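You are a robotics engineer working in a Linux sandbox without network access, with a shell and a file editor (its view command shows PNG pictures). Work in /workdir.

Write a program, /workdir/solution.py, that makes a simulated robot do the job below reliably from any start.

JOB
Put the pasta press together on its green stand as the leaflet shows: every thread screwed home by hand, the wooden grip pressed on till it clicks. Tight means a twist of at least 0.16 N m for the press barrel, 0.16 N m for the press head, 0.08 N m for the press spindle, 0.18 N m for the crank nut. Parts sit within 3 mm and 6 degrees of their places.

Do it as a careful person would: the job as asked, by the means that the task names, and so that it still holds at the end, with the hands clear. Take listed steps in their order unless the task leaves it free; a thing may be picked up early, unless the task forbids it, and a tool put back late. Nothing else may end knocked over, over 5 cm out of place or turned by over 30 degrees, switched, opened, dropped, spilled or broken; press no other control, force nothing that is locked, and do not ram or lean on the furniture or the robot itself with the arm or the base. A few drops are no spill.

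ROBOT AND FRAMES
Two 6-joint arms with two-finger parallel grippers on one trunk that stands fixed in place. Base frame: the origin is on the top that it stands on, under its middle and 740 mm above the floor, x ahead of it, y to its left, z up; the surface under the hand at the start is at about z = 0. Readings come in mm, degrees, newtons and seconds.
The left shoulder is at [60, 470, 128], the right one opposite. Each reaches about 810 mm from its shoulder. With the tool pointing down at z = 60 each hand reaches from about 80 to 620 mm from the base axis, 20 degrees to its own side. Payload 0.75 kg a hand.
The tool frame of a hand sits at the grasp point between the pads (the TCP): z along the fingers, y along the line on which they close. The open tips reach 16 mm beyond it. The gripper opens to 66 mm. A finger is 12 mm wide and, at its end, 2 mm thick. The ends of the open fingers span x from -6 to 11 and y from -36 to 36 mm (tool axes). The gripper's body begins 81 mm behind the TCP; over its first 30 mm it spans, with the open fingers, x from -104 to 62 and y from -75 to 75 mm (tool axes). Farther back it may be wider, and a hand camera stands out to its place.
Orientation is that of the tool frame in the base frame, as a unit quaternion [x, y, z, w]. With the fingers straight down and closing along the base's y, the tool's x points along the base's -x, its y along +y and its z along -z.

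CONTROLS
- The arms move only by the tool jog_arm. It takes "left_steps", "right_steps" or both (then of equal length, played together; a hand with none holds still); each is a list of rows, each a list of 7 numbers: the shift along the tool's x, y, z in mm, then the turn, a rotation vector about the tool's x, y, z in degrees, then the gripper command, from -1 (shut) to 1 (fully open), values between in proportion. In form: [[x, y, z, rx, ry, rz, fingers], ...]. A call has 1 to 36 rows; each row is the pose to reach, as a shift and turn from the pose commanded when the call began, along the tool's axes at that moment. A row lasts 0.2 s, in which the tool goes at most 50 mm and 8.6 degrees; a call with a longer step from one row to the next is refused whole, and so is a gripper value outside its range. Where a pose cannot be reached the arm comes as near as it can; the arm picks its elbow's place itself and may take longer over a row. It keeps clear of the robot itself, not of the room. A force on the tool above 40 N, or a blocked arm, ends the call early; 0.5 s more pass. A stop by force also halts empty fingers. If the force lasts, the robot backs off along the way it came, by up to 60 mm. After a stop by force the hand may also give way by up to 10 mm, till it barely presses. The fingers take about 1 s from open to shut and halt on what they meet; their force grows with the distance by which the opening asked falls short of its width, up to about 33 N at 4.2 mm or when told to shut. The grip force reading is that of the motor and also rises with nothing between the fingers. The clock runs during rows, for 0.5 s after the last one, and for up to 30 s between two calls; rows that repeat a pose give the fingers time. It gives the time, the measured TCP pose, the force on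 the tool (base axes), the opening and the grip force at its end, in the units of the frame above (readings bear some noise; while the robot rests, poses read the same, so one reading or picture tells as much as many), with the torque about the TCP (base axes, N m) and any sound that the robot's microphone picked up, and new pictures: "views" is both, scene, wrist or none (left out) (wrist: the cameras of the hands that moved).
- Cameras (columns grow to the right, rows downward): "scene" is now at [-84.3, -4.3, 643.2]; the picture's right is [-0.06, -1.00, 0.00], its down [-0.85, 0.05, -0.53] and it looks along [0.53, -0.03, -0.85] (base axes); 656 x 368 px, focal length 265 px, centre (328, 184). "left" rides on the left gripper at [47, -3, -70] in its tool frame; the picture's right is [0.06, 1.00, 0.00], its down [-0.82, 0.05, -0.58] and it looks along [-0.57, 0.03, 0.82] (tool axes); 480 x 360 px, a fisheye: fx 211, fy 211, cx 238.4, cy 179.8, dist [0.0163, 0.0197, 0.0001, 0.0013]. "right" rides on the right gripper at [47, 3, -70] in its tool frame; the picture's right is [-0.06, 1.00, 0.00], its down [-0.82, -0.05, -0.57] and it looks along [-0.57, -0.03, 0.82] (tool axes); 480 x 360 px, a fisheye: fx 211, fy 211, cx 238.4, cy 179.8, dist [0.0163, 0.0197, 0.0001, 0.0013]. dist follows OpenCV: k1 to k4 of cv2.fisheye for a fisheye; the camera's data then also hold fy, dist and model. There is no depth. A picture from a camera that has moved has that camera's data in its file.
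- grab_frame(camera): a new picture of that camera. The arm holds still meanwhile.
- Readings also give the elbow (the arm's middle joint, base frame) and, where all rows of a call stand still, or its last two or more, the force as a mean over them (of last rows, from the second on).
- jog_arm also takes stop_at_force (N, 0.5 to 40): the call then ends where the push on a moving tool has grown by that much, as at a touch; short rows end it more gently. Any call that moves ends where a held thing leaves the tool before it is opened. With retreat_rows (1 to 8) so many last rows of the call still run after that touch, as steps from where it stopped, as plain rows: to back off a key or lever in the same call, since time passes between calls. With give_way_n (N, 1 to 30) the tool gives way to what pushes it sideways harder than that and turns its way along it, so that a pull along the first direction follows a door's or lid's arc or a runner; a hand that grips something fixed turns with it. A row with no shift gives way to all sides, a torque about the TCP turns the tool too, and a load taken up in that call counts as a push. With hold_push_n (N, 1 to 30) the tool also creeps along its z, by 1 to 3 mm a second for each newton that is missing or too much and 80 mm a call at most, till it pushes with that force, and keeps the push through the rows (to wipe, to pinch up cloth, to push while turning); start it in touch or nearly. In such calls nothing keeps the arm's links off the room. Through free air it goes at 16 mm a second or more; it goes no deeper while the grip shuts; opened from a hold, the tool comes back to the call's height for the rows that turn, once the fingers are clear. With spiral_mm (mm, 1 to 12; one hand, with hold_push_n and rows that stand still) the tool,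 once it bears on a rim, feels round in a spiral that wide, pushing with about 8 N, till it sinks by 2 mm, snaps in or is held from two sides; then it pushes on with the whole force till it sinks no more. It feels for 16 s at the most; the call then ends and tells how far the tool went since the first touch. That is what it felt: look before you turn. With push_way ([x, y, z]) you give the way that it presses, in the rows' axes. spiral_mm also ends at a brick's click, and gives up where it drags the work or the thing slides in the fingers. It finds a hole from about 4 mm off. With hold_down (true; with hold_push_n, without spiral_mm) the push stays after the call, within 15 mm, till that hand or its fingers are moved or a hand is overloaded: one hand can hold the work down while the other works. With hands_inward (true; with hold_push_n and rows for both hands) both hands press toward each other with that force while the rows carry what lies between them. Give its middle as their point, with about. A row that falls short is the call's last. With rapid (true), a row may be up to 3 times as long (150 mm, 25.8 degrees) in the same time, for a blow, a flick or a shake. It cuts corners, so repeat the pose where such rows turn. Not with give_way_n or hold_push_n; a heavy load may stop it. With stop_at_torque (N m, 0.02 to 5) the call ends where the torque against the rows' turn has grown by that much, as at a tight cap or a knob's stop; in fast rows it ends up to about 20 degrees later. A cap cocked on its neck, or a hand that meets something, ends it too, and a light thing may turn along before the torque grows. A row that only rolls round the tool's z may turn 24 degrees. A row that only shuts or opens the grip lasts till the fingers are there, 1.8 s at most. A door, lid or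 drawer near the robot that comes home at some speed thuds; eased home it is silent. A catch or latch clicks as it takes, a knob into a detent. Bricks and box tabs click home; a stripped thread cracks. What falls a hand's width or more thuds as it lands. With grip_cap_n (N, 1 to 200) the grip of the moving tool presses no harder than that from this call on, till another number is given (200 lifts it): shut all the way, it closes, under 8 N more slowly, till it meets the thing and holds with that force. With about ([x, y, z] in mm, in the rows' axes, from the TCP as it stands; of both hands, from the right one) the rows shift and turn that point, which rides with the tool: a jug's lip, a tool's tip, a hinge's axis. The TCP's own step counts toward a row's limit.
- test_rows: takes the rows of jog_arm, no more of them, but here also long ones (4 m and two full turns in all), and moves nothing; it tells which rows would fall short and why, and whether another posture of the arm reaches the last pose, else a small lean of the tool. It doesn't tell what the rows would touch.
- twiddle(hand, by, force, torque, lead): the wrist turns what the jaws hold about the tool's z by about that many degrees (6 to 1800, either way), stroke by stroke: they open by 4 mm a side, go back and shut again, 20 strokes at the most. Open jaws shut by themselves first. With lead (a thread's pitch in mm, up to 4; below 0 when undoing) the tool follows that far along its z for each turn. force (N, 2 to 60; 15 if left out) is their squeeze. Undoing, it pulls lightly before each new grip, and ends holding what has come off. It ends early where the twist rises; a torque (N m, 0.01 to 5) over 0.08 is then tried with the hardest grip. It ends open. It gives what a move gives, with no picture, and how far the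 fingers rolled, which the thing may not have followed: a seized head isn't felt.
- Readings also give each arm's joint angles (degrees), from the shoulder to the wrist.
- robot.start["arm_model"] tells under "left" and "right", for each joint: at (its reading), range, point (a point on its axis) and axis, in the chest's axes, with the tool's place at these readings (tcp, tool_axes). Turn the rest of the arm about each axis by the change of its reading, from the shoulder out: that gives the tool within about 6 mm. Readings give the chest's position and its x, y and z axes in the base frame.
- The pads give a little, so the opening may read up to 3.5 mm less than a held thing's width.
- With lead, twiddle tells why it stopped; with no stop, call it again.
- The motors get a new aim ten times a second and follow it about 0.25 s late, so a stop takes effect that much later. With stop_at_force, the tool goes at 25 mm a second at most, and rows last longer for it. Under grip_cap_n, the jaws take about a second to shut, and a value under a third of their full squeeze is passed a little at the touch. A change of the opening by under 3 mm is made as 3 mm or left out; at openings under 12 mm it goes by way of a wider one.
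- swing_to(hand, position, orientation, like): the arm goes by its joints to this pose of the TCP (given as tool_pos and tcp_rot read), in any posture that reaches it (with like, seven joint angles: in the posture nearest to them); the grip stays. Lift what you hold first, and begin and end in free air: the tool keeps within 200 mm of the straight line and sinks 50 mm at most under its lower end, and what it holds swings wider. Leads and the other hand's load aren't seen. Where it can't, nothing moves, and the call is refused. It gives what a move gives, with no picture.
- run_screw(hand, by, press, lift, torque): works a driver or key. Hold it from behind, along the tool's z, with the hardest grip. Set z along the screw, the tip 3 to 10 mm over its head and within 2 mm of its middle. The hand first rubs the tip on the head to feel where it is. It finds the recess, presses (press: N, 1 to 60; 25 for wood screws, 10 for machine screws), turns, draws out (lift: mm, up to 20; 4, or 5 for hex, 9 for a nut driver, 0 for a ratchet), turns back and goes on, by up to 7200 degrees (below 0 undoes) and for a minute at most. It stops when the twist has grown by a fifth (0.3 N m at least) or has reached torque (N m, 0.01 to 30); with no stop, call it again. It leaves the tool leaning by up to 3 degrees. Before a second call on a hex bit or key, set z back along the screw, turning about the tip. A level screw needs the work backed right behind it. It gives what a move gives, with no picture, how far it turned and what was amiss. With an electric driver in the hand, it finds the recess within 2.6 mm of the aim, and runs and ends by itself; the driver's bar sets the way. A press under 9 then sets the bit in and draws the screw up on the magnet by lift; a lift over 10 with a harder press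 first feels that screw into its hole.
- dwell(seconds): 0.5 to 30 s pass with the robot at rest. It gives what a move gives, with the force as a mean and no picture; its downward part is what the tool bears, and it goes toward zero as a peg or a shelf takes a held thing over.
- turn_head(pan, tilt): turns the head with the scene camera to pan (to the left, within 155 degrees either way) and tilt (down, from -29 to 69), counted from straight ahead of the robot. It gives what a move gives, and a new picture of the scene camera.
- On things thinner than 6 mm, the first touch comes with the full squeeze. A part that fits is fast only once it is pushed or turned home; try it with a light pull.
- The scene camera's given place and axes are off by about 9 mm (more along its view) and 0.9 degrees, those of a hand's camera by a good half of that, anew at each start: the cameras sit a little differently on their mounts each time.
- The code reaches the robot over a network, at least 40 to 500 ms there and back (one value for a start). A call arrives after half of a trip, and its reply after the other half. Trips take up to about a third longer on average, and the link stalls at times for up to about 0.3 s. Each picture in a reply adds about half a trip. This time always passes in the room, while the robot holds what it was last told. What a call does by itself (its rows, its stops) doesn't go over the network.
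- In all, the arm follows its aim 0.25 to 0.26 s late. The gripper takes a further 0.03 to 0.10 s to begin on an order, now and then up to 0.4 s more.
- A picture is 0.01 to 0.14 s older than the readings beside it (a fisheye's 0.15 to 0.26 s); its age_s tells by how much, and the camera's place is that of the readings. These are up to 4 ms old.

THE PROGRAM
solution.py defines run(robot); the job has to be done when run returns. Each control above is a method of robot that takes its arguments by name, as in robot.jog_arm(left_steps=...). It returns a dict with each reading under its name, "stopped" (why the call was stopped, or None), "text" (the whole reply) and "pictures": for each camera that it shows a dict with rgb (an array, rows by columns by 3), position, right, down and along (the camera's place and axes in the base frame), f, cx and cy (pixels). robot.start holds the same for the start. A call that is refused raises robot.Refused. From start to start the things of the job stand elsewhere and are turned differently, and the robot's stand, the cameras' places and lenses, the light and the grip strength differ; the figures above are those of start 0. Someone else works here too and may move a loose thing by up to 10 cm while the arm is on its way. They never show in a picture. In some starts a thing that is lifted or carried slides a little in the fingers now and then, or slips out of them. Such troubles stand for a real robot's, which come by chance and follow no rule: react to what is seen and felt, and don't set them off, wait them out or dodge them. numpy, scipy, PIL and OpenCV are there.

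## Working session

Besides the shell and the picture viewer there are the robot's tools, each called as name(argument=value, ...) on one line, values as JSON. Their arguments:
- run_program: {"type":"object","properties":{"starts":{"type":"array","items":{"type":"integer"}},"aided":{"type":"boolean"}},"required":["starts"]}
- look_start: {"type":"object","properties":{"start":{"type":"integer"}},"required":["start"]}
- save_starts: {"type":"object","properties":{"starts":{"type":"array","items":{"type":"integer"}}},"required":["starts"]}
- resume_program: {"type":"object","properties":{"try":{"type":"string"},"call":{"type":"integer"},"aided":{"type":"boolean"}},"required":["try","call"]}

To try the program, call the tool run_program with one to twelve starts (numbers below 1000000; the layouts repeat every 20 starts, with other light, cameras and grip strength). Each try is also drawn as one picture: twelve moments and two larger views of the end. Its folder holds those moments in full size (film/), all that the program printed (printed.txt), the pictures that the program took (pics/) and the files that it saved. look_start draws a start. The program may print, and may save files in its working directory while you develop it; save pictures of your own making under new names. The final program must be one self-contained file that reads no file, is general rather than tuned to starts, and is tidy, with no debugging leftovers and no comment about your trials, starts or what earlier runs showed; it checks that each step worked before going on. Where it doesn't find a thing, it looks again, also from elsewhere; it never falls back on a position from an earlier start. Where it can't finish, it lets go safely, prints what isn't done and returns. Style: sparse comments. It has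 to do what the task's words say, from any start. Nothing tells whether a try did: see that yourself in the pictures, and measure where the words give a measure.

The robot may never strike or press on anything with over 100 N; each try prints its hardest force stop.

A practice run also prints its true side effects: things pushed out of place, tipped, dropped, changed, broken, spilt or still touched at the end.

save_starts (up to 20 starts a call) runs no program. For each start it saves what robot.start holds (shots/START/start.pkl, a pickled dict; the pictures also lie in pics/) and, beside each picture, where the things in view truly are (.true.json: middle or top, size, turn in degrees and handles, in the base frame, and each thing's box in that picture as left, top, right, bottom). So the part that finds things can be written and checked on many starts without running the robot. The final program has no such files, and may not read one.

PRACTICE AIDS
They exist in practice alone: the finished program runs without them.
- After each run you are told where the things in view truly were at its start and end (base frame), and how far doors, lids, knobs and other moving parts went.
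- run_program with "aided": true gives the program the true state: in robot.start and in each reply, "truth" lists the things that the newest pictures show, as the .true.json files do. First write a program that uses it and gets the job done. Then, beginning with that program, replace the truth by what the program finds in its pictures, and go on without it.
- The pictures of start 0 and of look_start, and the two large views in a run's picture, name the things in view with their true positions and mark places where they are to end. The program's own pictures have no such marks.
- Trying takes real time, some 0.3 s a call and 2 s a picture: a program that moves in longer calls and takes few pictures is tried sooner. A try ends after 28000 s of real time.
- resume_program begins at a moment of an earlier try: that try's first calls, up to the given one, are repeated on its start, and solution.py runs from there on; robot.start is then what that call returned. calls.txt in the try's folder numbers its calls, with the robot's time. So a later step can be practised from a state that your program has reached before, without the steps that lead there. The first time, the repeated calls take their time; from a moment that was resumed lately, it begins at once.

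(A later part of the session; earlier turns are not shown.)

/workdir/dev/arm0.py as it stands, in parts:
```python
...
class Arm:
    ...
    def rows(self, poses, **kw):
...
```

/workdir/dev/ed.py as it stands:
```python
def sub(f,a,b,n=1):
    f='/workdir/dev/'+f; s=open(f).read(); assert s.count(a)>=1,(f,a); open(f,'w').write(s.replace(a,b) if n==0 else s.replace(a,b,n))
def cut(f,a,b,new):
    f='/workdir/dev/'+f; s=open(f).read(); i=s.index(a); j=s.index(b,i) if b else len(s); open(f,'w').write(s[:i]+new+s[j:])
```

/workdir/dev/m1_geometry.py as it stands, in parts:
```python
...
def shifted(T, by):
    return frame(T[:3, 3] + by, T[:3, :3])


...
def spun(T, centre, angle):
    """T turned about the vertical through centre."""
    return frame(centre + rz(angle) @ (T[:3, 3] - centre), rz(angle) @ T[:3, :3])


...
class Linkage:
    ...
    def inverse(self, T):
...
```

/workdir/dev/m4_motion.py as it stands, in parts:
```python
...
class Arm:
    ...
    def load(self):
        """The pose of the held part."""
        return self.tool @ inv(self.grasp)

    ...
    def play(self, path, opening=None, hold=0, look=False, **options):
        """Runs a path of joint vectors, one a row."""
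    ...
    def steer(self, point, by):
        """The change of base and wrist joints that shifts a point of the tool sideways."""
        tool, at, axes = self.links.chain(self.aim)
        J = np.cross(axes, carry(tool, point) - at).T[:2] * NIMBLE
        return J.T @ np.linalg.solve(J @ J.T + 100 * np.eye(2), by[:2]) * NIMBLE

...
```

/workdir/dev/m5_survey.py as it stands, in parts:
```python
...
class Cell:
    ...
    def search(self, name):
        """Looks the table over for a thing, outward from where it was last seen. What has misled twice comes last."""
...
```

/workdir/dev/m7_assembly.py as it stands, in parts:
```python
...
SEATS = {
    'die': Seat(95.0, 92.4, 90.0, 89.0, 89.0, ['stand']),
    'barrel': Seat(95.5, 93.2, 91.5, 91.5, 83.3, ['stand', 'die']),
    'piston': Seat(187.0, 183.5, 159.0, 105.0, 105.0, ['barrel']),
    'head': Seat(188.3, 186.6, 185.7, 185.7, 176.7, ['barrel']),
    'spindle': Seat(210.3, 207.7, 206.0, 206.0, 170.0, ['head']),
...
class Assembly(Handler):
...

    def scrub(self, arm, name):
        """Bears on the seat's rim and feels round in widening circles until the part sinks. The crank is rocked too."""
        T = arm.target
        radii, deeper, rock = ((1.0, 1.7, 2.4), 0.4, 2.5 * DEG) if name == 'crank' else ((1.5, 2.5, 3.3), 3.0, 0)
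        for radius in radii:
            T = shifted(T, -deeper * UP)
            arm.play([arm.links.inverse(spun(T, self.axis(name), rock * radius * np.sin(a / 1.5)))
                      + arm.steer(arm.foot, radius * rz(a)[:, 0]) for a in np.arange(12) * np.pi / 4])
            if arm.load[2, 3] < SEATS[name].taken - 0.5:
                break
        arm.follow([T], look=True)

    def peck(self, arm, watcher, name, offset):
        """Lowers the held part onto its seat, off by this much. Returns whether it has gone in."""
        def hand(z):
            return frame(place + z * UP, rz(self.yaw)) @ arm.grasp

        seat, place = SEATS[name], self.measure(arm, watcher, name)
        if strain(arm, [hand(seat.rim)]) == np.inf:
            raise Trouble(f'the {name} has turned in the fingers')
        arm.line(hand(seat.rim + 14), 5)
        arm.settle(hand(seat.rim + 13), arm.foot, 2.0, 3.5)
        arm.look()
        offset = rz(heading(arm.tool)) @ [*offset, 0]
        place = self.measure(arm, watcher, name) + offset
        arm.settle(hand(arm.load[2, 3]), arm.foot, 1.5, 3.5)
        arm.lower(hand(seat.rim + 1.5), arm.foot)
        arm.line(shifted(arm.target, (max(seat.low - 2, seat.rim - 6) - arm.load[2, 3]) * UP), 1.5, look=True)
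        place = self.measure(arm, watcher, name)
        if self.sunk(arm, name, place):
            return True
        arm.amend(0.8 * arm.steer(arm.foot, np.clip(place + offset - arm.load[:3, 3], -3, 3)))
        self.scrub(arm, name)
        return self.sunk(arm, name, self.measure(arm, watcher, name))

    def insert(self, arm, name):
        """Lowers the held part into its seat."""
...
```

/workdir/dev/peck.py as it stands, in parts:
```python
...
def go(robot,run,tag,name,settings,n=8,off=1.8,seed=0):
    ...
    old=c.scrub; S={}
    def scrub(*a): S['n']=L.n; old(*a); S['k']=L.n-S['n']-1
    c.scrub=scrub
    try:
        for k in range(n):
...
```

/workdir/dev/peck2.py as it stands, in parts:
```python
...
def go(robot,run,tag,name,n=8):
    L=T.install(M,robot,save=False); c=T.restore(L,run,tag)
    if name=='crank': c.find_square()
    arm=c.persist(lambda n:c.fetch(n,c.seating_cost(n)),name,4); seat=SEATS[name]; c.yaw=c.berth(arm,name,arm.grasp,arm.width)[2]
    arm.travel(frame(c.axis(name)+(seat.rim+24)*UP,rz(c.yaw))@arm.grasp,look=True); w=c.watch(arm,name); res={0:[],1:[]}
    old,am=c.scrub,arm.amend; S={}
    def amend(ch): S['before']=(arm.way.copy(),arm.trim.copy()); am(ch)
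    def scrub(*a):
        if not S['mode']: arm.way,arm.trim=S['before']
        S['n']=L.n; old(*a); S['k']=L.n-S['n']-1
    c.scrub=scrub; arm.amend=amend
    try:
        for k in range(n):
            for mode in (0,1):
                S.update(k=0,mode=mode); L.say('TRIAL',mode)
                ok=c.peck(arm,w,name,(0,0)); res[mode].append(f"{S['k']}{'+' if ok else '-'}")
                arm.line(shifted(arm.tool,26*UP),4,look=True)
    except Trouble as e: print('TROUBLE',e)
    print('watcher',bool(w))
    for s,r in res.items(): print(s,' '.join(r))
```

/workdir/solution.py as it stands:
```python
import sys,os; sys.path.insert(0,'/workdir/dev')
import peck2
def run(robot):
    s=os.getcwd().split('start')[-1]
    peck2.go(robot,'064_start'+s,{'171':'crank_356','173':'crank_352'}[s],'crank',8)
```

```bash
cd /workdir; python3 - <<'EOF'
import re,numpy as np
for run,ax in (('065_start173',(300,-20)),('066_start171',(300,30))):
    L=open(f'runs/{run}/trace.txt').read().split('\n'); print(run,[l for l in L if 'square' in l])
    for l in L:
        if 'TRIAL' in l: print(); print(l.split()[-1],end=' ')
        m=re.search(r'in hand crank .*foot \[(.*?)\] tilt (\S+) F \[(.*?)\] true \[(.*?)\] y(\S+) t(\S+)',l)
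        if m: last=m
        m2=re.search(r'  seat \[(.*?)\]',l)
        if m2 and last: seat=m2
        if 'sunk' in l:
            c=np.array(last.group(4).split(','),float); y=np.radians(float(last.group(5))); hub=c[:2]-36.5*np.array([np.cos(y),np.sin(y)])-ax
            f=np.array(last.group(1).split(),float)
            print('|',l.split()[3][0],'true',hub.round(1),c[2],'y',last.group(5),'t',last.group(6),'foot',f,'Fz',last.group(3).split()[-1],'aim',l.split()[-1],end=' ')
    print()
EOF
```

```text
065_start173 ['356 805s square 15.0 true [300.0, -20.0, 212.0] y16 t0']

0 | F true [-1.9  0.9] 256.0 y 106 t 0 foot [ -3.6   0.4 239. ] Fz 3.1 aim 233.9 | F true [-1.6 -0.3] 256.0 y 105 t 1 foot [-3.10e+00 -2.00e-01  2.39e+02] Fz -3.6 aim 233.5 
1 | F true [-1.9 -1.1] 256.0 y 106 t 1 foot [ -3.2  -1.5 239.3] Fz 3.4 aim 234.7 | F true [-0.3  0.1] 255.0 y 107 t 1 foot [ -2.3  -0.5 238.7] Fz -4.7 aim 233.8 
0 | F true [-1.6 -1.3] 256.0 y 105 t 1 foot [ -3.5  -1.1 239. ] Fz 2.9 aim 235.3 | F true [-1.6 -1.3] 256.0 y 105 t 1 foot [ -2.7  -1.9 239. ] Fz -3.6 aim 234.1 
1 | F true [-1.9 -1.1] 257.0 y 106 t 1 foot [ -3.7  -1.3 239.6] Fz 3.7 aim 234.3 | T true [ 0.1 -0.1] 254.0 y 106 t 1 foot [ -1.7  -0.5 237. ] Fz -5. aim 233.3 
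0 | F true [-1.9 -0.1] 256.0 y 106 t 1 foot [ -3.3  -0.6 239.1] Fz -0.3 aim 234.4 | T true [ 0.1 -0.1] 252.0 y 106 t 0 foot [ -1.6  -0.7 235.3] Fz -5.6 aim 233.0 
1 | F true [-1.9 -1.1] 257.0 y 106 t 1 foot [ -3.7  -1.2 239.5] Fz 2.4 aim 236.5 | F true [-1.6 -0.3] 255.0 y 105 t 1 foot [ -2.4  -0.5 238.9] Fz -4.5 aim 235.4 
0 | F true [-2.6 -1.3] 256.0 y 105 t 1 foot [ -3.4  -1.1 239.5] Fz 3.5 aim 234.8 | F true [-1.6 -2.3] 256.0 y 105 t 1 foot [ -3.   -1.8 239.4] Fz -3.5 aim 233.8 
1 | F true [-0.9 -0.1] 256.0 y 106 t 1 foot [ -3.2  -0.7 239.1] Fz 3. aim 236.5 | F true [-1.6 -1.3] 256.0 y 105 t 1 foot [ -2.7  -1.5 238.8] Fz -3.8 aim 235.4 
0 | F true [-2.6 -1.3] 257.0 y 105 t 0 foot [ -3.7  -1.5 240. ] Fz 4.1 aim 235.4 | F true [-2.6 -0.3] 257.0 y 105 t 1 foot [ -3.6  -0.7 239.5] Fz -3.3 aim 234.4 
1 | F true [-0.9 -1.1] 256.0 y 106 t 1 foot [ -2.9  -1.7 239.4] Fz 3.8 aim 234.3 | F true [-1.6 -1.3] 256.0 y 105 t 1 foot [ -2.4  -1.8 239.1] Fz -3.6 aim 233.2 
0 | F true [-1.9 -0.1] 257.0 y 106 t 1 foot [ -4.   -0.9 239.9] Fz 4.4 aim 234.0 | F true [-2.6 -0.3] 256.0 y 105 t 2 foot [ -3.8  -0.8 239.9] Fz -2.7 aim 233.5 
1 | F true [-0.9 -0.1] 255.0 y 106 t 1 foot [ -2.6  -1.4 239.1] Fz 3. aim 233.1 | T true [ 0.1 -0.1] 253.0 y 106 t 2 foot [ -1.7  -0.4 236.8] Fz -4.4 aim 232.5 
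0 | F true [-0.9 -0.1] 255.0 y 106 t 1 foot [ -2.7  -0.8 239.1] Fz 2.7 aim 236.2 | F true [-1.6 -0.3] 255.0 y 105 t 2 foot [ -2.5  -0.5 239. ] Fz -3.6 aim 235.0 
1 | F true [-0.9 -1.1] 256.0 y 106 t 2 foot [ -2.5  -1.8 239.2] Fz 3.1 aim 235.6 | F true [-1.6 -0.3] 255.0 y 105 t 2 foot [ -2.4  -1.1 238.8] Fz -3.1 aim 234.5 
0 | F true [-0.9 -1.1] 256.0 y 106 t 2 foot [ -3.3  -1.3 239.7] Fz 3. aim 235.1 | F true [-2.6 -0.3] 256.0 y 105 t 2 foot [ -3.9  -0.7 240.3] Fz -2.8 aim 234.1 
1 | F true [-1.9 -1.1] 256.0 y 106 t 2 foot [ -3.4  -2.3 239.8] Fz 3.5 aim 234.5 | F true [-0.3  0.1] 253.0 y 107 t 2 foot [ -1.6  -0.6 237.4] Fz -5.1 aim 233.6 
066_start171 ['360 836s square 17.2 true [300.0, 30.0, 213.0] y-75 t0']

0 | F true [ 0.3 -0.1] 255.0 y -73 t 1 foot [ -0.9  -1.1 237.3] Fz 3.5 aim 233.4 | T true [ 0.3 -0.1] 252.0 y -73 t 1 foot [ -0.6  -0.6 234.9] Fz 1.2 aim 232.3 
1 | F true [ 0.3 -1.1] 255.0 y -73 t 1 foot [ -0.8  -1.1 237.8] Fz 0. aim 235.9 | T true [ 0.3 -0.1] 252.0 y -73 t 2 foot [ -0.4  -0.5 235.1] Fz 0.9 aim 234.7 
0 | T true [ 0.3 -0.1] 251.0 y -73 t 2 foot [ -0.9  -0.6 233.9] Fz 1.4 aim 236.1 
1 | T true [ 0.3 -1.1] 251.0 y -73 t 2 foot [ -0.9  -0.7 233.9] Fz 1.3 aim 237.3 
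0 | T true [ 0.3 -0.1] 253.0 y -73 t 2 foot [ -1.   -0.4 236.3] Fz 1.7 aim 238.6 
1 | F true [-0.7 -1.1] 255.0 y -73 t 1 foot [ -1.2  -1.  237.7] Fz 3. aim 235.3 | F true [0.3 0.9] 255.0 y -73 t 1 foot [ -0.4   0.3 237.9] Fz 1.9 aim 234.5 
0 | F true [ 0.3 -1.1] 255.0 y -73 t 1 foot [ -0.4  -1.  237.7] Fz 3.3 aim 237.9 | F true [ 1.3 -0.1] 256.0 y -73 t 1 foot [ 8.000e-01 -2.000e-01  2.391e+02] Fz 0.6 aim 236.9 
1 | F true [-0.7 -1.1] 255.0 y -73 t 1 foot [ -1.   -1.1 237.5] Fz 4. aim 234.2 | T true [ 0.3 -0.1] 253.0 y -73 t 1 foot [ -0.6  -0.3 235.9] Fz 1.1 aim 232.8 
0 | F true [-0.7 -1.1] 254.0 y -73 t 2 foot [ -1.2  -1.5 237.7] Fz 3.4 aim 237.1 | T true [ 0.3 -1.1] 249.0 y -73 t 3 foot [ -0.5  -0.6 233.3] Fz 2.8 aim 235.8 
1 | F true [ 0.3 -1.1] 253.0 y -73 t 3 foot [ -1.   -0.6 237.2] Fz 3.2 aim 233.4 | T true [ 0.3 -1.1] 252.0 y -73 t 3 foot [ -0.6  -0.5 236.4] Fz 0.7 aim 232.4 
0 | F true [-0.7 -1.1] 254.0 y -73 t 2 foot [ -1.5  -1.3 237.7] Fz 2.9 aim 235.6 | F true [ 0.3 -0.1] 255.0 y -73 t 2 foot [-6.00e-01 -1.00e-01  2.39e+02] Fz 0.9 aim 234.6 
1 | T true [ 0.3 -1.1] 251.0 y -73 t 3 foot [ -0.9  -0.5 234.6] Fz 2. aim 233.8 
0 | F true [ 0.3 -1.1] 253.0 y -73 t 3 foot [ -1.2  -1.1 237.4] Fz 2.8 aim 235.0 | F true [ 1.3 -1.1] 256.0 y -73 t 3 foot [ 2.000e-01 -8.000e-01  2.399e+02] Fz 0.3 aim 234.1 
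1 | F true [ 0.3 -1.1] 254.0 y -73 t 2 foot [ -0.9  -1.3 237.4] Fz 2.6 aim 234.3 | T true [ 0.3 -0.1] 253.0 y -73 t 2 foot [ -1.1  -0.5 236.1] Fz 1.2 aim 232.9 
0 | F true [ 0.3 -1.1] 254.0 y -73 t 3 foot [ -0.8  -1.3 237.5] Fz 3. aim 236.1 | F true [ 0.3 -2.1] 253.0 y -73 t 3 foot [ -0.8  -1.3 237.6] Fz 3.8 aim 235.1 
1 | F true [-0.7 -2.1] 255.0 y -73 t 2 foot [ -1.3  -1.8 237.9] Fz 3.1 aim 234.9 | T true [ 0.3 -1.1] 252.0 y -73 t 2 foot [ -0.8  -0.6 235.3] Fz 1.3 aim 233.3 
```

```bash
cd /workdir/dev; cat > /tmp/e1.py <<'EOF'
from ed import *
f='m7_assembly.py'
cut(f,"    def scrub(self, arm, name):","    def peck(",'''    def scrub(self, arm, name, place):
        """Bears on the rim and feels round a place in widening circles until the part sinks. The crank is rocked too."""
        T = arm.target
        radii, deeper, rock = ((1.0, 1.7, 2.4), 0.4, 2.5 * DEG) if name == 'crank' else ((1.5, 2.5, 3.3), 3.0, 0)
        for radius in radii:
            T = shifted(T, -deeper * UP)
            arm.amend(0.8 * arm.steer(arm.foot, np.clip(place - arm.load[:3, 3], -2.5, 2.5)))
            path = [arm.links.inverse(spun(T, place, rock * radius * np.sin(a / 1.5)))
                    + arm.steer(arm.foot, radius * rz(a)[:, 0]) for a in np.arange(12) * np.pi / 4]
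            arm.play([*path, arm.links.inverse(T)])
            if arm.load[2, 3] < SEATS[name].taken - 0.5:
                break
        arm.play([], look=True)

''')
sub(f,"""        arm.amend(0.8 * arm.steer(arm.foot, np.clip(place + offset - arm.load[:3, 3], -3, 3)))
        self.scrub(arm, name)
""","""        self.scrub(arm, name, place + offset)
""")
cut('peck2.py',"    def amend(ch)","    try:","""    def scrub(*a): S['n']=L.n; old(*a); S['k']=L.n-S['n']-1
    c.scrub=scrub
""")
sub('peck2.py',"for mode in (0,1):","for mode in (1,):")
EOF
PYTHONPATH=. python3 /tmp/e1.py; sed -i "s/'crank',8)/'crank',12)/" ../solution.py
```

```text
(no output)
```

resume_program(try="064_start173", call=352, aided=true)

```text
start 173: the program ran to its end; ended at 1125 s after 220 calls; force stops 0; side effects: press crank is still touched; picture: runs/067_start173/film.png
truly, at the start (base frame, mm): spaghetti die middle [315.0, 231.0, 8.0], turned 102.0 degrees; blue piston middle [413.0, 117.0, 31.0], turned -52.0 degrees; press crank middle [268.0, -269.0, 17.0], turned -172.0 degrees; press barrel middle [428.0, 1.0, 27.0], turned -59.0 degrees; press head middle [184.0, 26.0, 17.0], turned 180.0 degrees; press spindle middle [442.0, -109.0, 13.0], turned 144.0 degrees; crank nut middle [455.0, -289.0, 7.0], turned 5.0 degrees; wooden crank grip middle [124.0, -93.0, 12.0], turned -2.0 degrees; spindle holder middle [370.0, -170.0, 16.0], turned -90.0 degrees; pasta press leaflet middle [608.0, -39.0, 133.0], turned -92.0 degrees
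truly, at the end (base frame, mm): press crank middle [288.0, 14.0, 282.0], turned 106.0 degrees; press barrel middle [300.0, -20.0, 136.0], turned 0.0 degrees; press head middle [300.0, -20.0, 194.0], turned -152.0 degrees; press spindle middle [300.0, -20.0, 212.0], turned 16.0 degrees; crank nut middle [455.0, -289.0, 7.0], turned 5.0 degrees; wooden crank grip middle [124.0, -93.0, 12.0], turned -2.0 degrees; spindle holder middle [370.0, -170.0, 16.0], turned -90.0 degrees; pasta press leaflet middle [608.0, -39.0, 133.0], turned -92.0 degrees
watcher False
0 
1 2+ 3- 3- 3- 3- 3- 3- 3- 3- 3- 3- 3-
```

resume_program(try="064_start171", call=356, aided=true)

```text
start 171: the program ran to its end; ended at 1116 s after 227 calls; force stops 0; side effects: press crank is still touched; picture: runs/068_start171/film.png
truly, at the start (base frame, mm): spaghetti die middle [182.0, 326.0, 8.0], turned -134.0 degrees; blue piston middle [350.0, 166.0, 31.0], turned 125.0 degrees; press crank middle [141.0, 75.0, 17.0], turned -60.0 degrees; press barrel middle [186.0, 214.0, 27.0], turned 90.0 degrees; press head middle [422.0, 27.0, 17.0], turned -37.0 degrees; press spindle middle [358.0, 269.0, 13.0], turned -131.0 degrees; crank nut middle [231.0, -122.0, 7.0], turned 42.0 degrees; wooden crank grip middle [351.0, -223.0, 12.0], turned 141.0 degrees; spindle holder middle [370.0, -120.0, 16.0], turned -90.0 degrees; pasta press leaflet middle [586.0, 62.0, 133.0], turned -93.0 degrees
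truly, at the end (base frame, mm): press crank middle [309.0, -7.0, 280.0], turned -75.0 degrees; press barrel middle [300.0, 30.0, 136.0], turned -31.0 degrees; press head middle [300.0, 30.0, 194.0], turned 20.0 degrees; press spindle middle [300.0, 30.0, 213.0], turned -74.0 degrees; crank nut middle [231.0, -122.0, 7.0], turned 42.0 degrees; wooden crank grip middle [351.0, -223.0, 12.0], turned 141.0 degrees; spindle holder middle [370.0, -120.0, 16.0], turned -90.0 degrees; pasta press leaflet middle [586.0, 62.0, 133.0], turned -93.0 degrees
watcher True
0 
1 0+ 3- 2+ 3- 2+ 2+ 1+ 3- 3- 2+ 3- 3-
```

```bash
cd /workdir; cat > dev/t49.py <<'EOF'
import re,sys,numpy as np
sys.path.insert(0,'/workdir/dev')
np.set_printoptions(suppress=True)
for run in sys.argv[1:]:
    ax={'173':(300,-20),'171':(300,30)}[run[-3:]]
    L=open(f'/workdir/runs/{run}/trace.txt').read().split('\n'); print(run,[l for l in L if 'square' in l]); last=None
    for l in L:
        if 'TRIAL' in l: print(); print(l.split()[-1],end=' ')
        m=re.search(r'in hand crank .*foot \[(.*?)\] tilt (\S+) F \[(.*?)\] true \[(.*?)\] y(\S+) t(\S+)',l)
        if m: last=m; seat=None
        m2=re.search(r'  seat \[(.*?)\]',l)
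        if m2 and last and seat is None: seat=np.array(m2.group(1).split(),float)
        if 'sunk' in l:
            c=np.array(last.group(4).split(','),float); y=np.radians(float(last.group(5))); hub=c[:2]-36.5*np.array([np.cos(y),np.sin(y)])-ax
            f=np.array(last.group(1).split(),float)-seat*[1,1,0]
            print('|',l.split()[0],l.split()[3][0],'true',hub.round(1),c[2],'y',last.group(5),'t',last.group(6),'rel',f.round(1),'F',last.group(3),'aim',l.split()[-1],end=' ')
    print()
EOF
python3 dev/t49.py 067_start173 068_start171
```

```text
067_start173 ['356 805s square 14.6 true [300.0, -20.0, 212.0] y16 t0']

1 | 377 F true [-2.6  0.7] 257.0 y 105 t 1 rel [ -2.7   1.3 239.2] F 6.  7.3 4.6 aim 231.9 | 380 T true [-0.9 -0.1] 253.0 y 106 t 1 rel [ -0.8  -0.2 235.7] F -2.3 -2.1 -5.3 aim 231.1 
1 | 392 F true [-2.6 -0.3] 256.0 y 105 t 1 rel [ -2.    0.4 239. ] F 6.1 8.6 3.5 aim 239.9 | 396 F true [-1.6 -1.3] 256.0 y 105 t 1 rel [ -2.1  -1.3 239.7] F -3.5 -5.2 -3.8 aim 238.9 
1 | 407 F true [-2.6 -1.3] 256.0 y 105 t 1 rel [ -2.    0.  239.2] F 5.8 7.9 3.3 aim 235.6 | 411 F true [-1.6 -1.3] 256.0 y 105 t 1 rel [ -1.5  -1.  239.2] F -3.4 -4.6 -3.2 aim 234.6 
1 | 424 F true [-2.6 -1.3] 257.0 y 105 t 1 rel [ -2.5   0.  239.6] F 6.6 8.9 4.1 aim 236.9 | 428 F true [-1.6 -1.3] 256.0 y 105 t 1 rel [ -1.5  -0.7 238.9] F -1.6 -3.1 -2.8 aim 235.8 
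1 | 445 F true [-2.6 -1.3] 257.0 y 105 t 1 rel [ -2.2  -0.1 239.3] F 6.2 8.6 4.3 aim 230.8 | 449 F true [-2.6 -1.3] 256.0 y 105 t 1 rel [ -1.8  -0.2 239.2] F -2.4 -3.2 -2.  aim 229.7 
1 | 460 F true [-1.6 -1.3] 256.0 y 105 t 1 rel [ -1.6  -0.5 238.9] F 5.6 7.3 2.8 aim 238.6 | 464 F true [-2.6 -0.3] 257.0 y 105 t 1 rel [ -2.2   0.5 239.7] F -3.  -4.4 -4.1 aim 237.5 
1 | 478 F true [-1.6 -1.3] 256.0 y 105 t 1 rel [ -2.   -0.5 239.5] F 5.7 7.6 3.2 aim 239.2 | 482 F true [-1.6 -1.3] 256.0 y 105 t 1 rel [ -1.4  -0.6 238.9] F -3.4 -4.9 -3.2 aim 238.1 
1 | 495 F true [-1.6 -0.3] 255.0 y 105 t 1 rel [ -1.8  -0.2 238.5] F 5.4 7.1 2.8 aim 235.5 | 499 F true [-0.6 -0.3] 255.0 y 105 t 1 rel [ -0.9   0.4 238.1] F -3.8 -5.4 -4.2 aim 234.4 
1 | 516 F true [-2.6 -1.3] 256.0 y 105 t 1 rel [ -2.1   0.1 239.5] F 5.3 5.9 1.5 aim 235.0 | 520 F true [-1.6 -1.3] 256.0 y 105 t 1 rel [ -1.4  -0.1 238.9] F -3.  -4.7 -3.6 aim 233.9 
1 | 533 F true [-2.6 -1.3] 257.0 y 105 t 1 rel [ -2.3  -0.1 239.7] F 6.2 8.3 4.2 aim 234.8 | 537 F true [-1.6 -1.3] 256.0 y 105 t 1 rel [ -1.8  -0.3 239. ] F -2.3 -3.8 -2.4 aim 233.7 
1 | 552 F true [-1.6 -1.3] 256.0 y 105 t 0 rel [ -1.8   0.2 239. ] F 5.8 6.4 3.  aim 235.4 | 556 F true [-0.6 -1.3] 256.0 y 105 t 0 rel [ -1.3  -0.5 238.9] F -3.5 -4.2 -3.3 aim 234.3 
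1 | 567 F true [-2.6 -0.3] 257.0 y 105 t 0 rel [ -3.1  -0.3 239.9] F 5.7 6.5 3.9 aim 236.4 | 571 F true [-0.3  0.1] 254.0 y 107 t 1 rel [ -0.4   0.6 237.2] F -2.4 -2.4 -5.6 aim 235.4 
068_start171 ['360 836s square 15.5 true [300.0, 30.0, 213.0] y-75 t0']

1 | 381 T true [-0.1 -0.9] 253.0 y -74 t 1 rel [  0.1  -1.  235.8] F  4.1 -6.8  1.9 aim 234.0 
1 | 395 F true [-0.4 -0.7] 254.0 y -75 t 2 rel [ -0.5  -1.1 237.7] F  2.7 -4.2  0.1 aim 235.5 | 400 F true [ 0.6 -1.7] 256.0 y -75 t 1 rel [  0.6  -1.9 239.4] F  2.7 -5.1  1.1 aim 234.6 
1 | 415 F true [-0.4 -0.7] 255.0 y -75 t 1 rel [ -0.3  -1.3 237.4] F  4.  -5.9  3.9 aim 234.2 | 419 T true [ 0.6 -0.7] 252.0 y -75 t 1 rel [  0.2  -1.  234.8] F  3.  -4.4  2.  aim 233.4 
1 | 434 F true [-0.4 -0.7] 254.0 y -75 t 2 rel [ -0.6  -0.9 237.6] F  5.2 -8.3  3.8 aim 236.5 | 439 F true [ 0.6 -1.7] 254.0 y -75 t 2 rel [  0.4  -1.3 237.8] F  2.2 -3.3  1.6 aim 235.7 
1 | 453 F true [-0.4 -0.7] 255.0 y -75 t 1 rel [ -0.1  -1.1 237.6] F  3.7 -6.5  3.3 aim 235.6 | 457 T true [ 0.6 -0.7] 252.0 y -75 t 1 rel [  0.1  -1.1 235.1] F  2.2 -2.9  2.5 aim 234.7 
1 | 470 F true [ 1.6 -2.7] 255.0 y -75 t 2 rel [  1.1  -2.4 238.7] F  3.2 -6.2  3.8 aim 237.7 | 474 T true [-0.1 -0.9] 252.0 y -74 t 3 rel [  0.4  -0.8 235.8] F  0.7 -1.1 -1.2 aim 236.9 
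1 | 486 F true [ 0.6 -2.7] 255.0 y -75 t 2 rel [  0.3  -2.2 238.5] F  2.4 -4.5  2.9 aim 233.6 | 489 T true [-0.1 -0.9] 252.0 y -74 t 3 rel [  0.6  -1.  235.2] F  3.  -4.9  1.8 aim 233.2 
1 | 502 F true [-0.4 -1.7] 254.0 y -75 t 2 rel [ -0.3  -1.7 237.8] F  3.3 -6.2  3.9 aim 234.7 | 507 F true [ 0.9 -2.9] 255.0 y -74 t 2 rel [  1.2  -2.5 238.9] F  3.  -5.4  2.9 aim 234.0 
1 | 521 F true [-0.4 -1.7] 254.0 y -75 t 3 rel [ -0.2  -1.7 237.5] F  4.4 -7.3  3.  aim 233.8 | 526 F true [ 0.6 -1.7] 253.0 y -75 t 3 rel [  0.4  -1.1 237.3] F  1.4 -2.8  0.1 aim 232.7 
1 | 542 F true [ 0.6 -0.7] 253.0 y -75 t 2 rel [  0.   -1.3 236.6] F  4.2 -7.1  2.9 aim 233.3 | 546 T true [-0.1 -0.9] 252.0 y -74 t 2 rel [  0.2  -1.1 235.5] F  1.1 -1.3  1.5 aim 232.6 
1 | 559 F true [ 0.6 -1.7] 254.0 y -75 t 3 rel [  0.5  -2.1 238.3] F  3.6 -6.3  3.  aim 236.7 | 564 F true [ 0.6 -1.7] 252.0 y -75 t 4 rel [  0.6  -1.  236.8] F  1.9 -2.9  1.1 aim 235.9 
1 | 577 F true [ 0.6 -1.7] 253.0 y -75 t 3 rel [ -0.1  -1.2 237.1] F  3.7 -6.8  1.8 aim 235.1 | 582 F true [-0.1 -1.9] 253.0 y -74 t 4 rel [  0.2  -1.2 237.3] F  2.  -3.6  0.8 aim 234.2 
```

```bash
cd /workdir/dev; cat > t50.py <<'EOF'
import glob,re,numpy as np,sys
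name=sys.argv[1]; rows=[]
for run in sorted(glob.glob('/workdir/runs/04[3-9]_*')+glob.glob('/workdir/runs/05[0-5]_*')+glob.glob('/workdir/runs/064_*')+sum([glob.glob(f'/workdir/runs/{a}_*') for a in sys.argv[2:]],[])):
    try: L=open(run+'/trace.txt').read().split('\n')
    except: continue
    on=False; n=0; side=False; hand=None
    for l in L:
        if ' MOUNT ' in l: on=l.split()[-1]==name
        if not on: continue
        if ' picked ' in l: hand=l.split()[4]; lean=l.split()[6]
        if 'lowered' in l: n+=1
        if '  side' in l: side=True
        m=re.search(r'inserted \w+ .* q \[(.*?)\]',l)
        if m:
            q=np.array(m.group(1).split(),float); rows.append((abs(q[3]),n,side,run[-12:],hand,lean,q.round())); n=0; side=False
for r in sorted(rows,key=lambda r:r[0]): print(*r)
EOF
python3 t50.py crank
```

```text
0.2 1 True 043_start106 left 25 [57. 24. 55.  0. 76. -2.]
0.2 2 True 045_start119 right 25 [57. 22. 58. -0. 72.  0.]
0.8 2 True 064_start174 left 15 [63. 25. 51. -1. 89. -1.]
1.0 1 True 045_start115 left 20 [55.  3. 84. -1. 73.  1.]
1.0 1 True 054_start149 left 20 [58. 12. 72.  1. 78. -3.]
1.3 5 True 064_start171 left 20 [63. 20. 60.  1. 81. -9.]
1.4 1 True 049_start128 right 25 [61. 18. 64.  1. 74. -4.]
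1.4 3 True 049_start132 left 10 [59. 20. 57. -1. 94. 13.]
1.5 1 True 064_start172 left 10 [59. 20. 59. -2. 92. 11.]
1.8 1 True 043_start112 left 10 [59. 20. 58. -2. 93. 13.]
1.8 1 True 049_start122 right 25 [58. 24. 55. -2. 76.  5.]
1.8 3 True 049_start130 left 20 [54. 16. 66. -2. 76.  4.]
1.9 1 True 055_start152 left 20 [58. 12. 73.  2. 75. -7.]
3.0 1 True 049_start124 left 20 [ 54.   3.  84.   3.  75. -10.]
3.1 1 True 064_start175 left 20 [55.  2. 84. -3. 73.  9.]
3.5 1 True 050_start141 left 20 [54. 17. 64. -4. 80. 11.]
3.7 1 True 043_start108 right 25 [63. 20. 61. -4. 76.  7.]
3.8 1 True 054_start151 left 20 [64. 20. 59. -4. 82. 11.]
4.1 1 True 054_start147 right 25 [58. 23. 57. -4. 73.  8.]
4.2 1 True 055_start161 left 15 [54. 23. 54. -4. 89. 15.]
4.5 1 True 043_start111 left 20 [ 62.  20.  59.   4.  82. -16.]
4.6 1 True 054_start146 left 25 [ 56.  22.  60.   5.  72. -11.]
4.6 1 True 054_start148 right 25 [ 61.  20.  61.   5.  76. -12.]
5.1 1 True 055_start159 right 25 [58. 26. 52. -5. 78. 11.]
5.2 1 True 064_start176 left 30 [ 62.  25.  55.   5.  73. -12.]
6.7 1 True 055_start154 right 30 [ 63.  27.  52.   7.  71. -12.]
7.2 1 False 049_start131 left 25 [ 61.  17.  65.   7.  74. -20.]
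7.8 1 True 050_start142 right 25 [60. 26. 51. -8. 80. 18.]
7.9 1 True 055_start158 right 25 [ 56.  26.  51.   8.  80. -19.]
8.1 1 True 050_start140 right 30 [ 55.  23.  58.   8.  70. -17.]
8.8 1 True 049_start125 right 20 [63. 26. 51. -9. 89. 28.]
8.8 1 True 055_start155 left 20 [57.  4. 82. -9. 76. 26.]
8.8 1 True 064_start170 left 25 [ 51.  16.  67.   9.  76. -24.]
9.0 1 True 055_start163 left 25 [ 54.  27.  50.   9.  82. -23.]
9.2 1 True 055_start156 left 30 [ 61.  24.  58.   9.  71. -19.]
9.6 1 True 055_start162 right 25 [ 60.  25.  53. -10.  79.  24.]
9.6 1 True 064_start178 right 25 [ 60.  26.  54. -10.  77.  20.]
9.9 1 True 045_start116 left 30 [ 61.  24.  56.  10.  72. -22.]
10.4 1 False 050_start145 right 20 [ 58.  24.  55.  10.  85. -34.]
10.8 1 True 045_start118 right 25 [ 55.  28.  48.  11.  83. -26.]
11.1 1 True 054_start150 left 20 [ 56.  20.  60. -11.  84.  35.]
11.9 1 True 043_start110 left 20 [ 51.  20.  60.  12.  84. -39.]
12.6 1 True 045_start109 left 20 [ 62.  14.  70. -13.  82.  40.]
12.7 1 True 064_start177 left 35 [ 64.  13.  74. -13.  62.  23.]
12.9 1 True 045_start117 left 30 [ 64.  16.  69. -13.  68.  25.]
14.3 1 True 050_start143 right 35 [ 56.  30.  48.  14.  70. -26.]
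14.5 1 True 064_start169 left 20 [ 63.  14.  69. -14.  84.  46.]
15.4 2 False 045_start113 right 25 [ 57.  23.  56.  15.  82. -41.]
15.6 1 True 045_start114 right 30 [ 60.  31.  45.  16.  82. -34.]
15.7 1 False 055_start153 right 25 [ 56.  21.  60.  16.  78. -37.]
15.8 1 True 049_start127 right 30 [ 61.  24.  57. -16.  74.  32.]
15.8 1 True 055_start160 right 30 [ 61.  25.  55. -16.  75.  32.]
18.0 1 True 043_start107 right 30 [ 52.  27.  52.  18.  81. -42.]
19.3 11 False 064_start173 right 25 [ 56.  24.  56.  19.  84. -48.]
19.9 1 True 049_start123 right 35 [ 65.  33.  44. -20.  75.  36.]
20.4 1 True 055_start157 left 35 [ 66.  13.  74. -20.  64.  36.]
20.8 3 True 064_start180 right 30 [ 52.  27.  51.  21.  81. -48.]
22.7 1 True 064_start179 right 30 [ 51.  21.  63.  23.  70. -44.]
27.3 1 True 049_start129 left 35 [ 67.   7.  83. -27.  69.  55.]
88.3 2 True 049_start126 left 30 [  42.   11.  100.   88.   48. -105.]
```

```bash
cd /workdir; diff dev/old/h/m7_assembly.py dev/m7_assembly.py; ls dev dev/old/h
```

```text
100,102c100,101
<     def sunk(self, arm, watcher, name):
<         """Whether the held part's foot has gone into its seat; off the middle it has to be deeper."""
<         place = self.measure(arm, watcher, name)
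---
>     def sunk(self, arm, name, place):
>         """Whether the held part's foot has gone straight into its seat; off the middle it has to be deeper."""
104,105c103,104
<         aside = np.linalg.norm(foot[:2])
<         return aside < 3 and foot[2] + 0.7 * max(0, aside - 1.3) < SEATS[name].taken
---
>         aside, straight = np.linalg.norm(foot[:2]), tilt_of(arm.load) < 15 * DEG
>         return straight and aside < 3 and foot[2] + 0.7 * max(0, aside - 1.3) < SEATS[name].taken
107,108c106,107
<     def scrub(self, arm, name):
<         """Bears on the seat's rim and feels round in widening circles until the part sinks. The crank is rocked too."""
---
>     def scrub(self, arm, name, place):
>         """Bears on the rim and feels round a place in widening circles until the part sinks. The crank is rocked too."""
113,114c112,115
<             arm.play([arm.links.inverse(spun(T, self.axis(name), rock * radius * np.sin(a / 1.5)))
<                       + arm.steer(arm.foot, radius * rz(a)[:, 0]) for a in np.arange(12) * np.pi / 4])
---
>             arm.amend(0.8 * arm.steer(arm.foot, np.clip(place - arm.load[:3, 3], -2.5, 2.5)))
>             path = [arm.links.inverse(spun(T, place, rock * radius * np.sin(a / 1.5)))
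>                     + arm.steer(arm.foot, radius * rz(a)[:, 0]) for a in np.arange(12) * np.pi / 4]
>             arm.play([*path, arm.links.inverse(T)])
117c118
<         arm.follow([T], look=True)
---
>         arm.play([], look=True)
130c131,132
<         place = self.measure(arm, watcher, name) + rz(heading(arm.tool)) @ [*offset, 0]
---
>         offset = rz(heading(arm.tool)) @ [*offset, 0]
>         place = self.measure(arm, watcher, name) + offset
134c136,137
<         if self.sunk(arm, watcher, name):
---
>         place = self.measure(arm, watcher, name)
>         if self.sunk(arm, name, place):
136,137c139,140
<         self.scrub(arm, name)
<         return self.sunk(arm, watcher, name)
---
>         self.scrub(arm, name, place + offset)
>         return self.sunk(arm, name, self.measure(arm, watcher, name))
dev:
__pycache__
arm0.py
ba.py
bad.pkl
boot.py
build.py
chaos.py
chaos2.py
data3.pkl
det.pkl
devtools.py
drop.py
dry.py
ed.py
exp.py
full.py
k42.pkl
kin.py
logger.py
look.py
m1_geometry.py
m2_shapes.py
m3_vision.py
m4_motion.py
m5_survey.py
m6_handling.py
m7_assembly.py
models0.py
nut.py
old
peck.py
peck2.py
res.py
sheet.py
slides.py
sp.pkl
t1.py
t10.py
t11.py
t12.py
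t13.py
t14.py
t15.py
t16.py
t17.py
t18.py
t19.py
t2.py
t20.py
t21.py
t22.py
t23.py
t24.py
t25.py
t26.py
t27.py
t28.py
t29.py
t3.py
t30.py
t31.py
t32.py
t33.py
t34.py
t35.py
t36.py
t37.py
t38.py
t39.py
t4.py
t40.py
t41.py
t42.py
t43.py
t44.py
t45.py
t46.py
t47.py
t48.py
t49.py
t5.py
t50.py
t6.py
t7.py
t8.py
t9.py
tracer.py
turns.py
vis0.py

dev/old/h:
m1_geometry.py
m2_shapes.py
m3_vision.py
m4_motion.py
m5_survey.py
m6_handling.py
m7_assembly.py
models0.py
```

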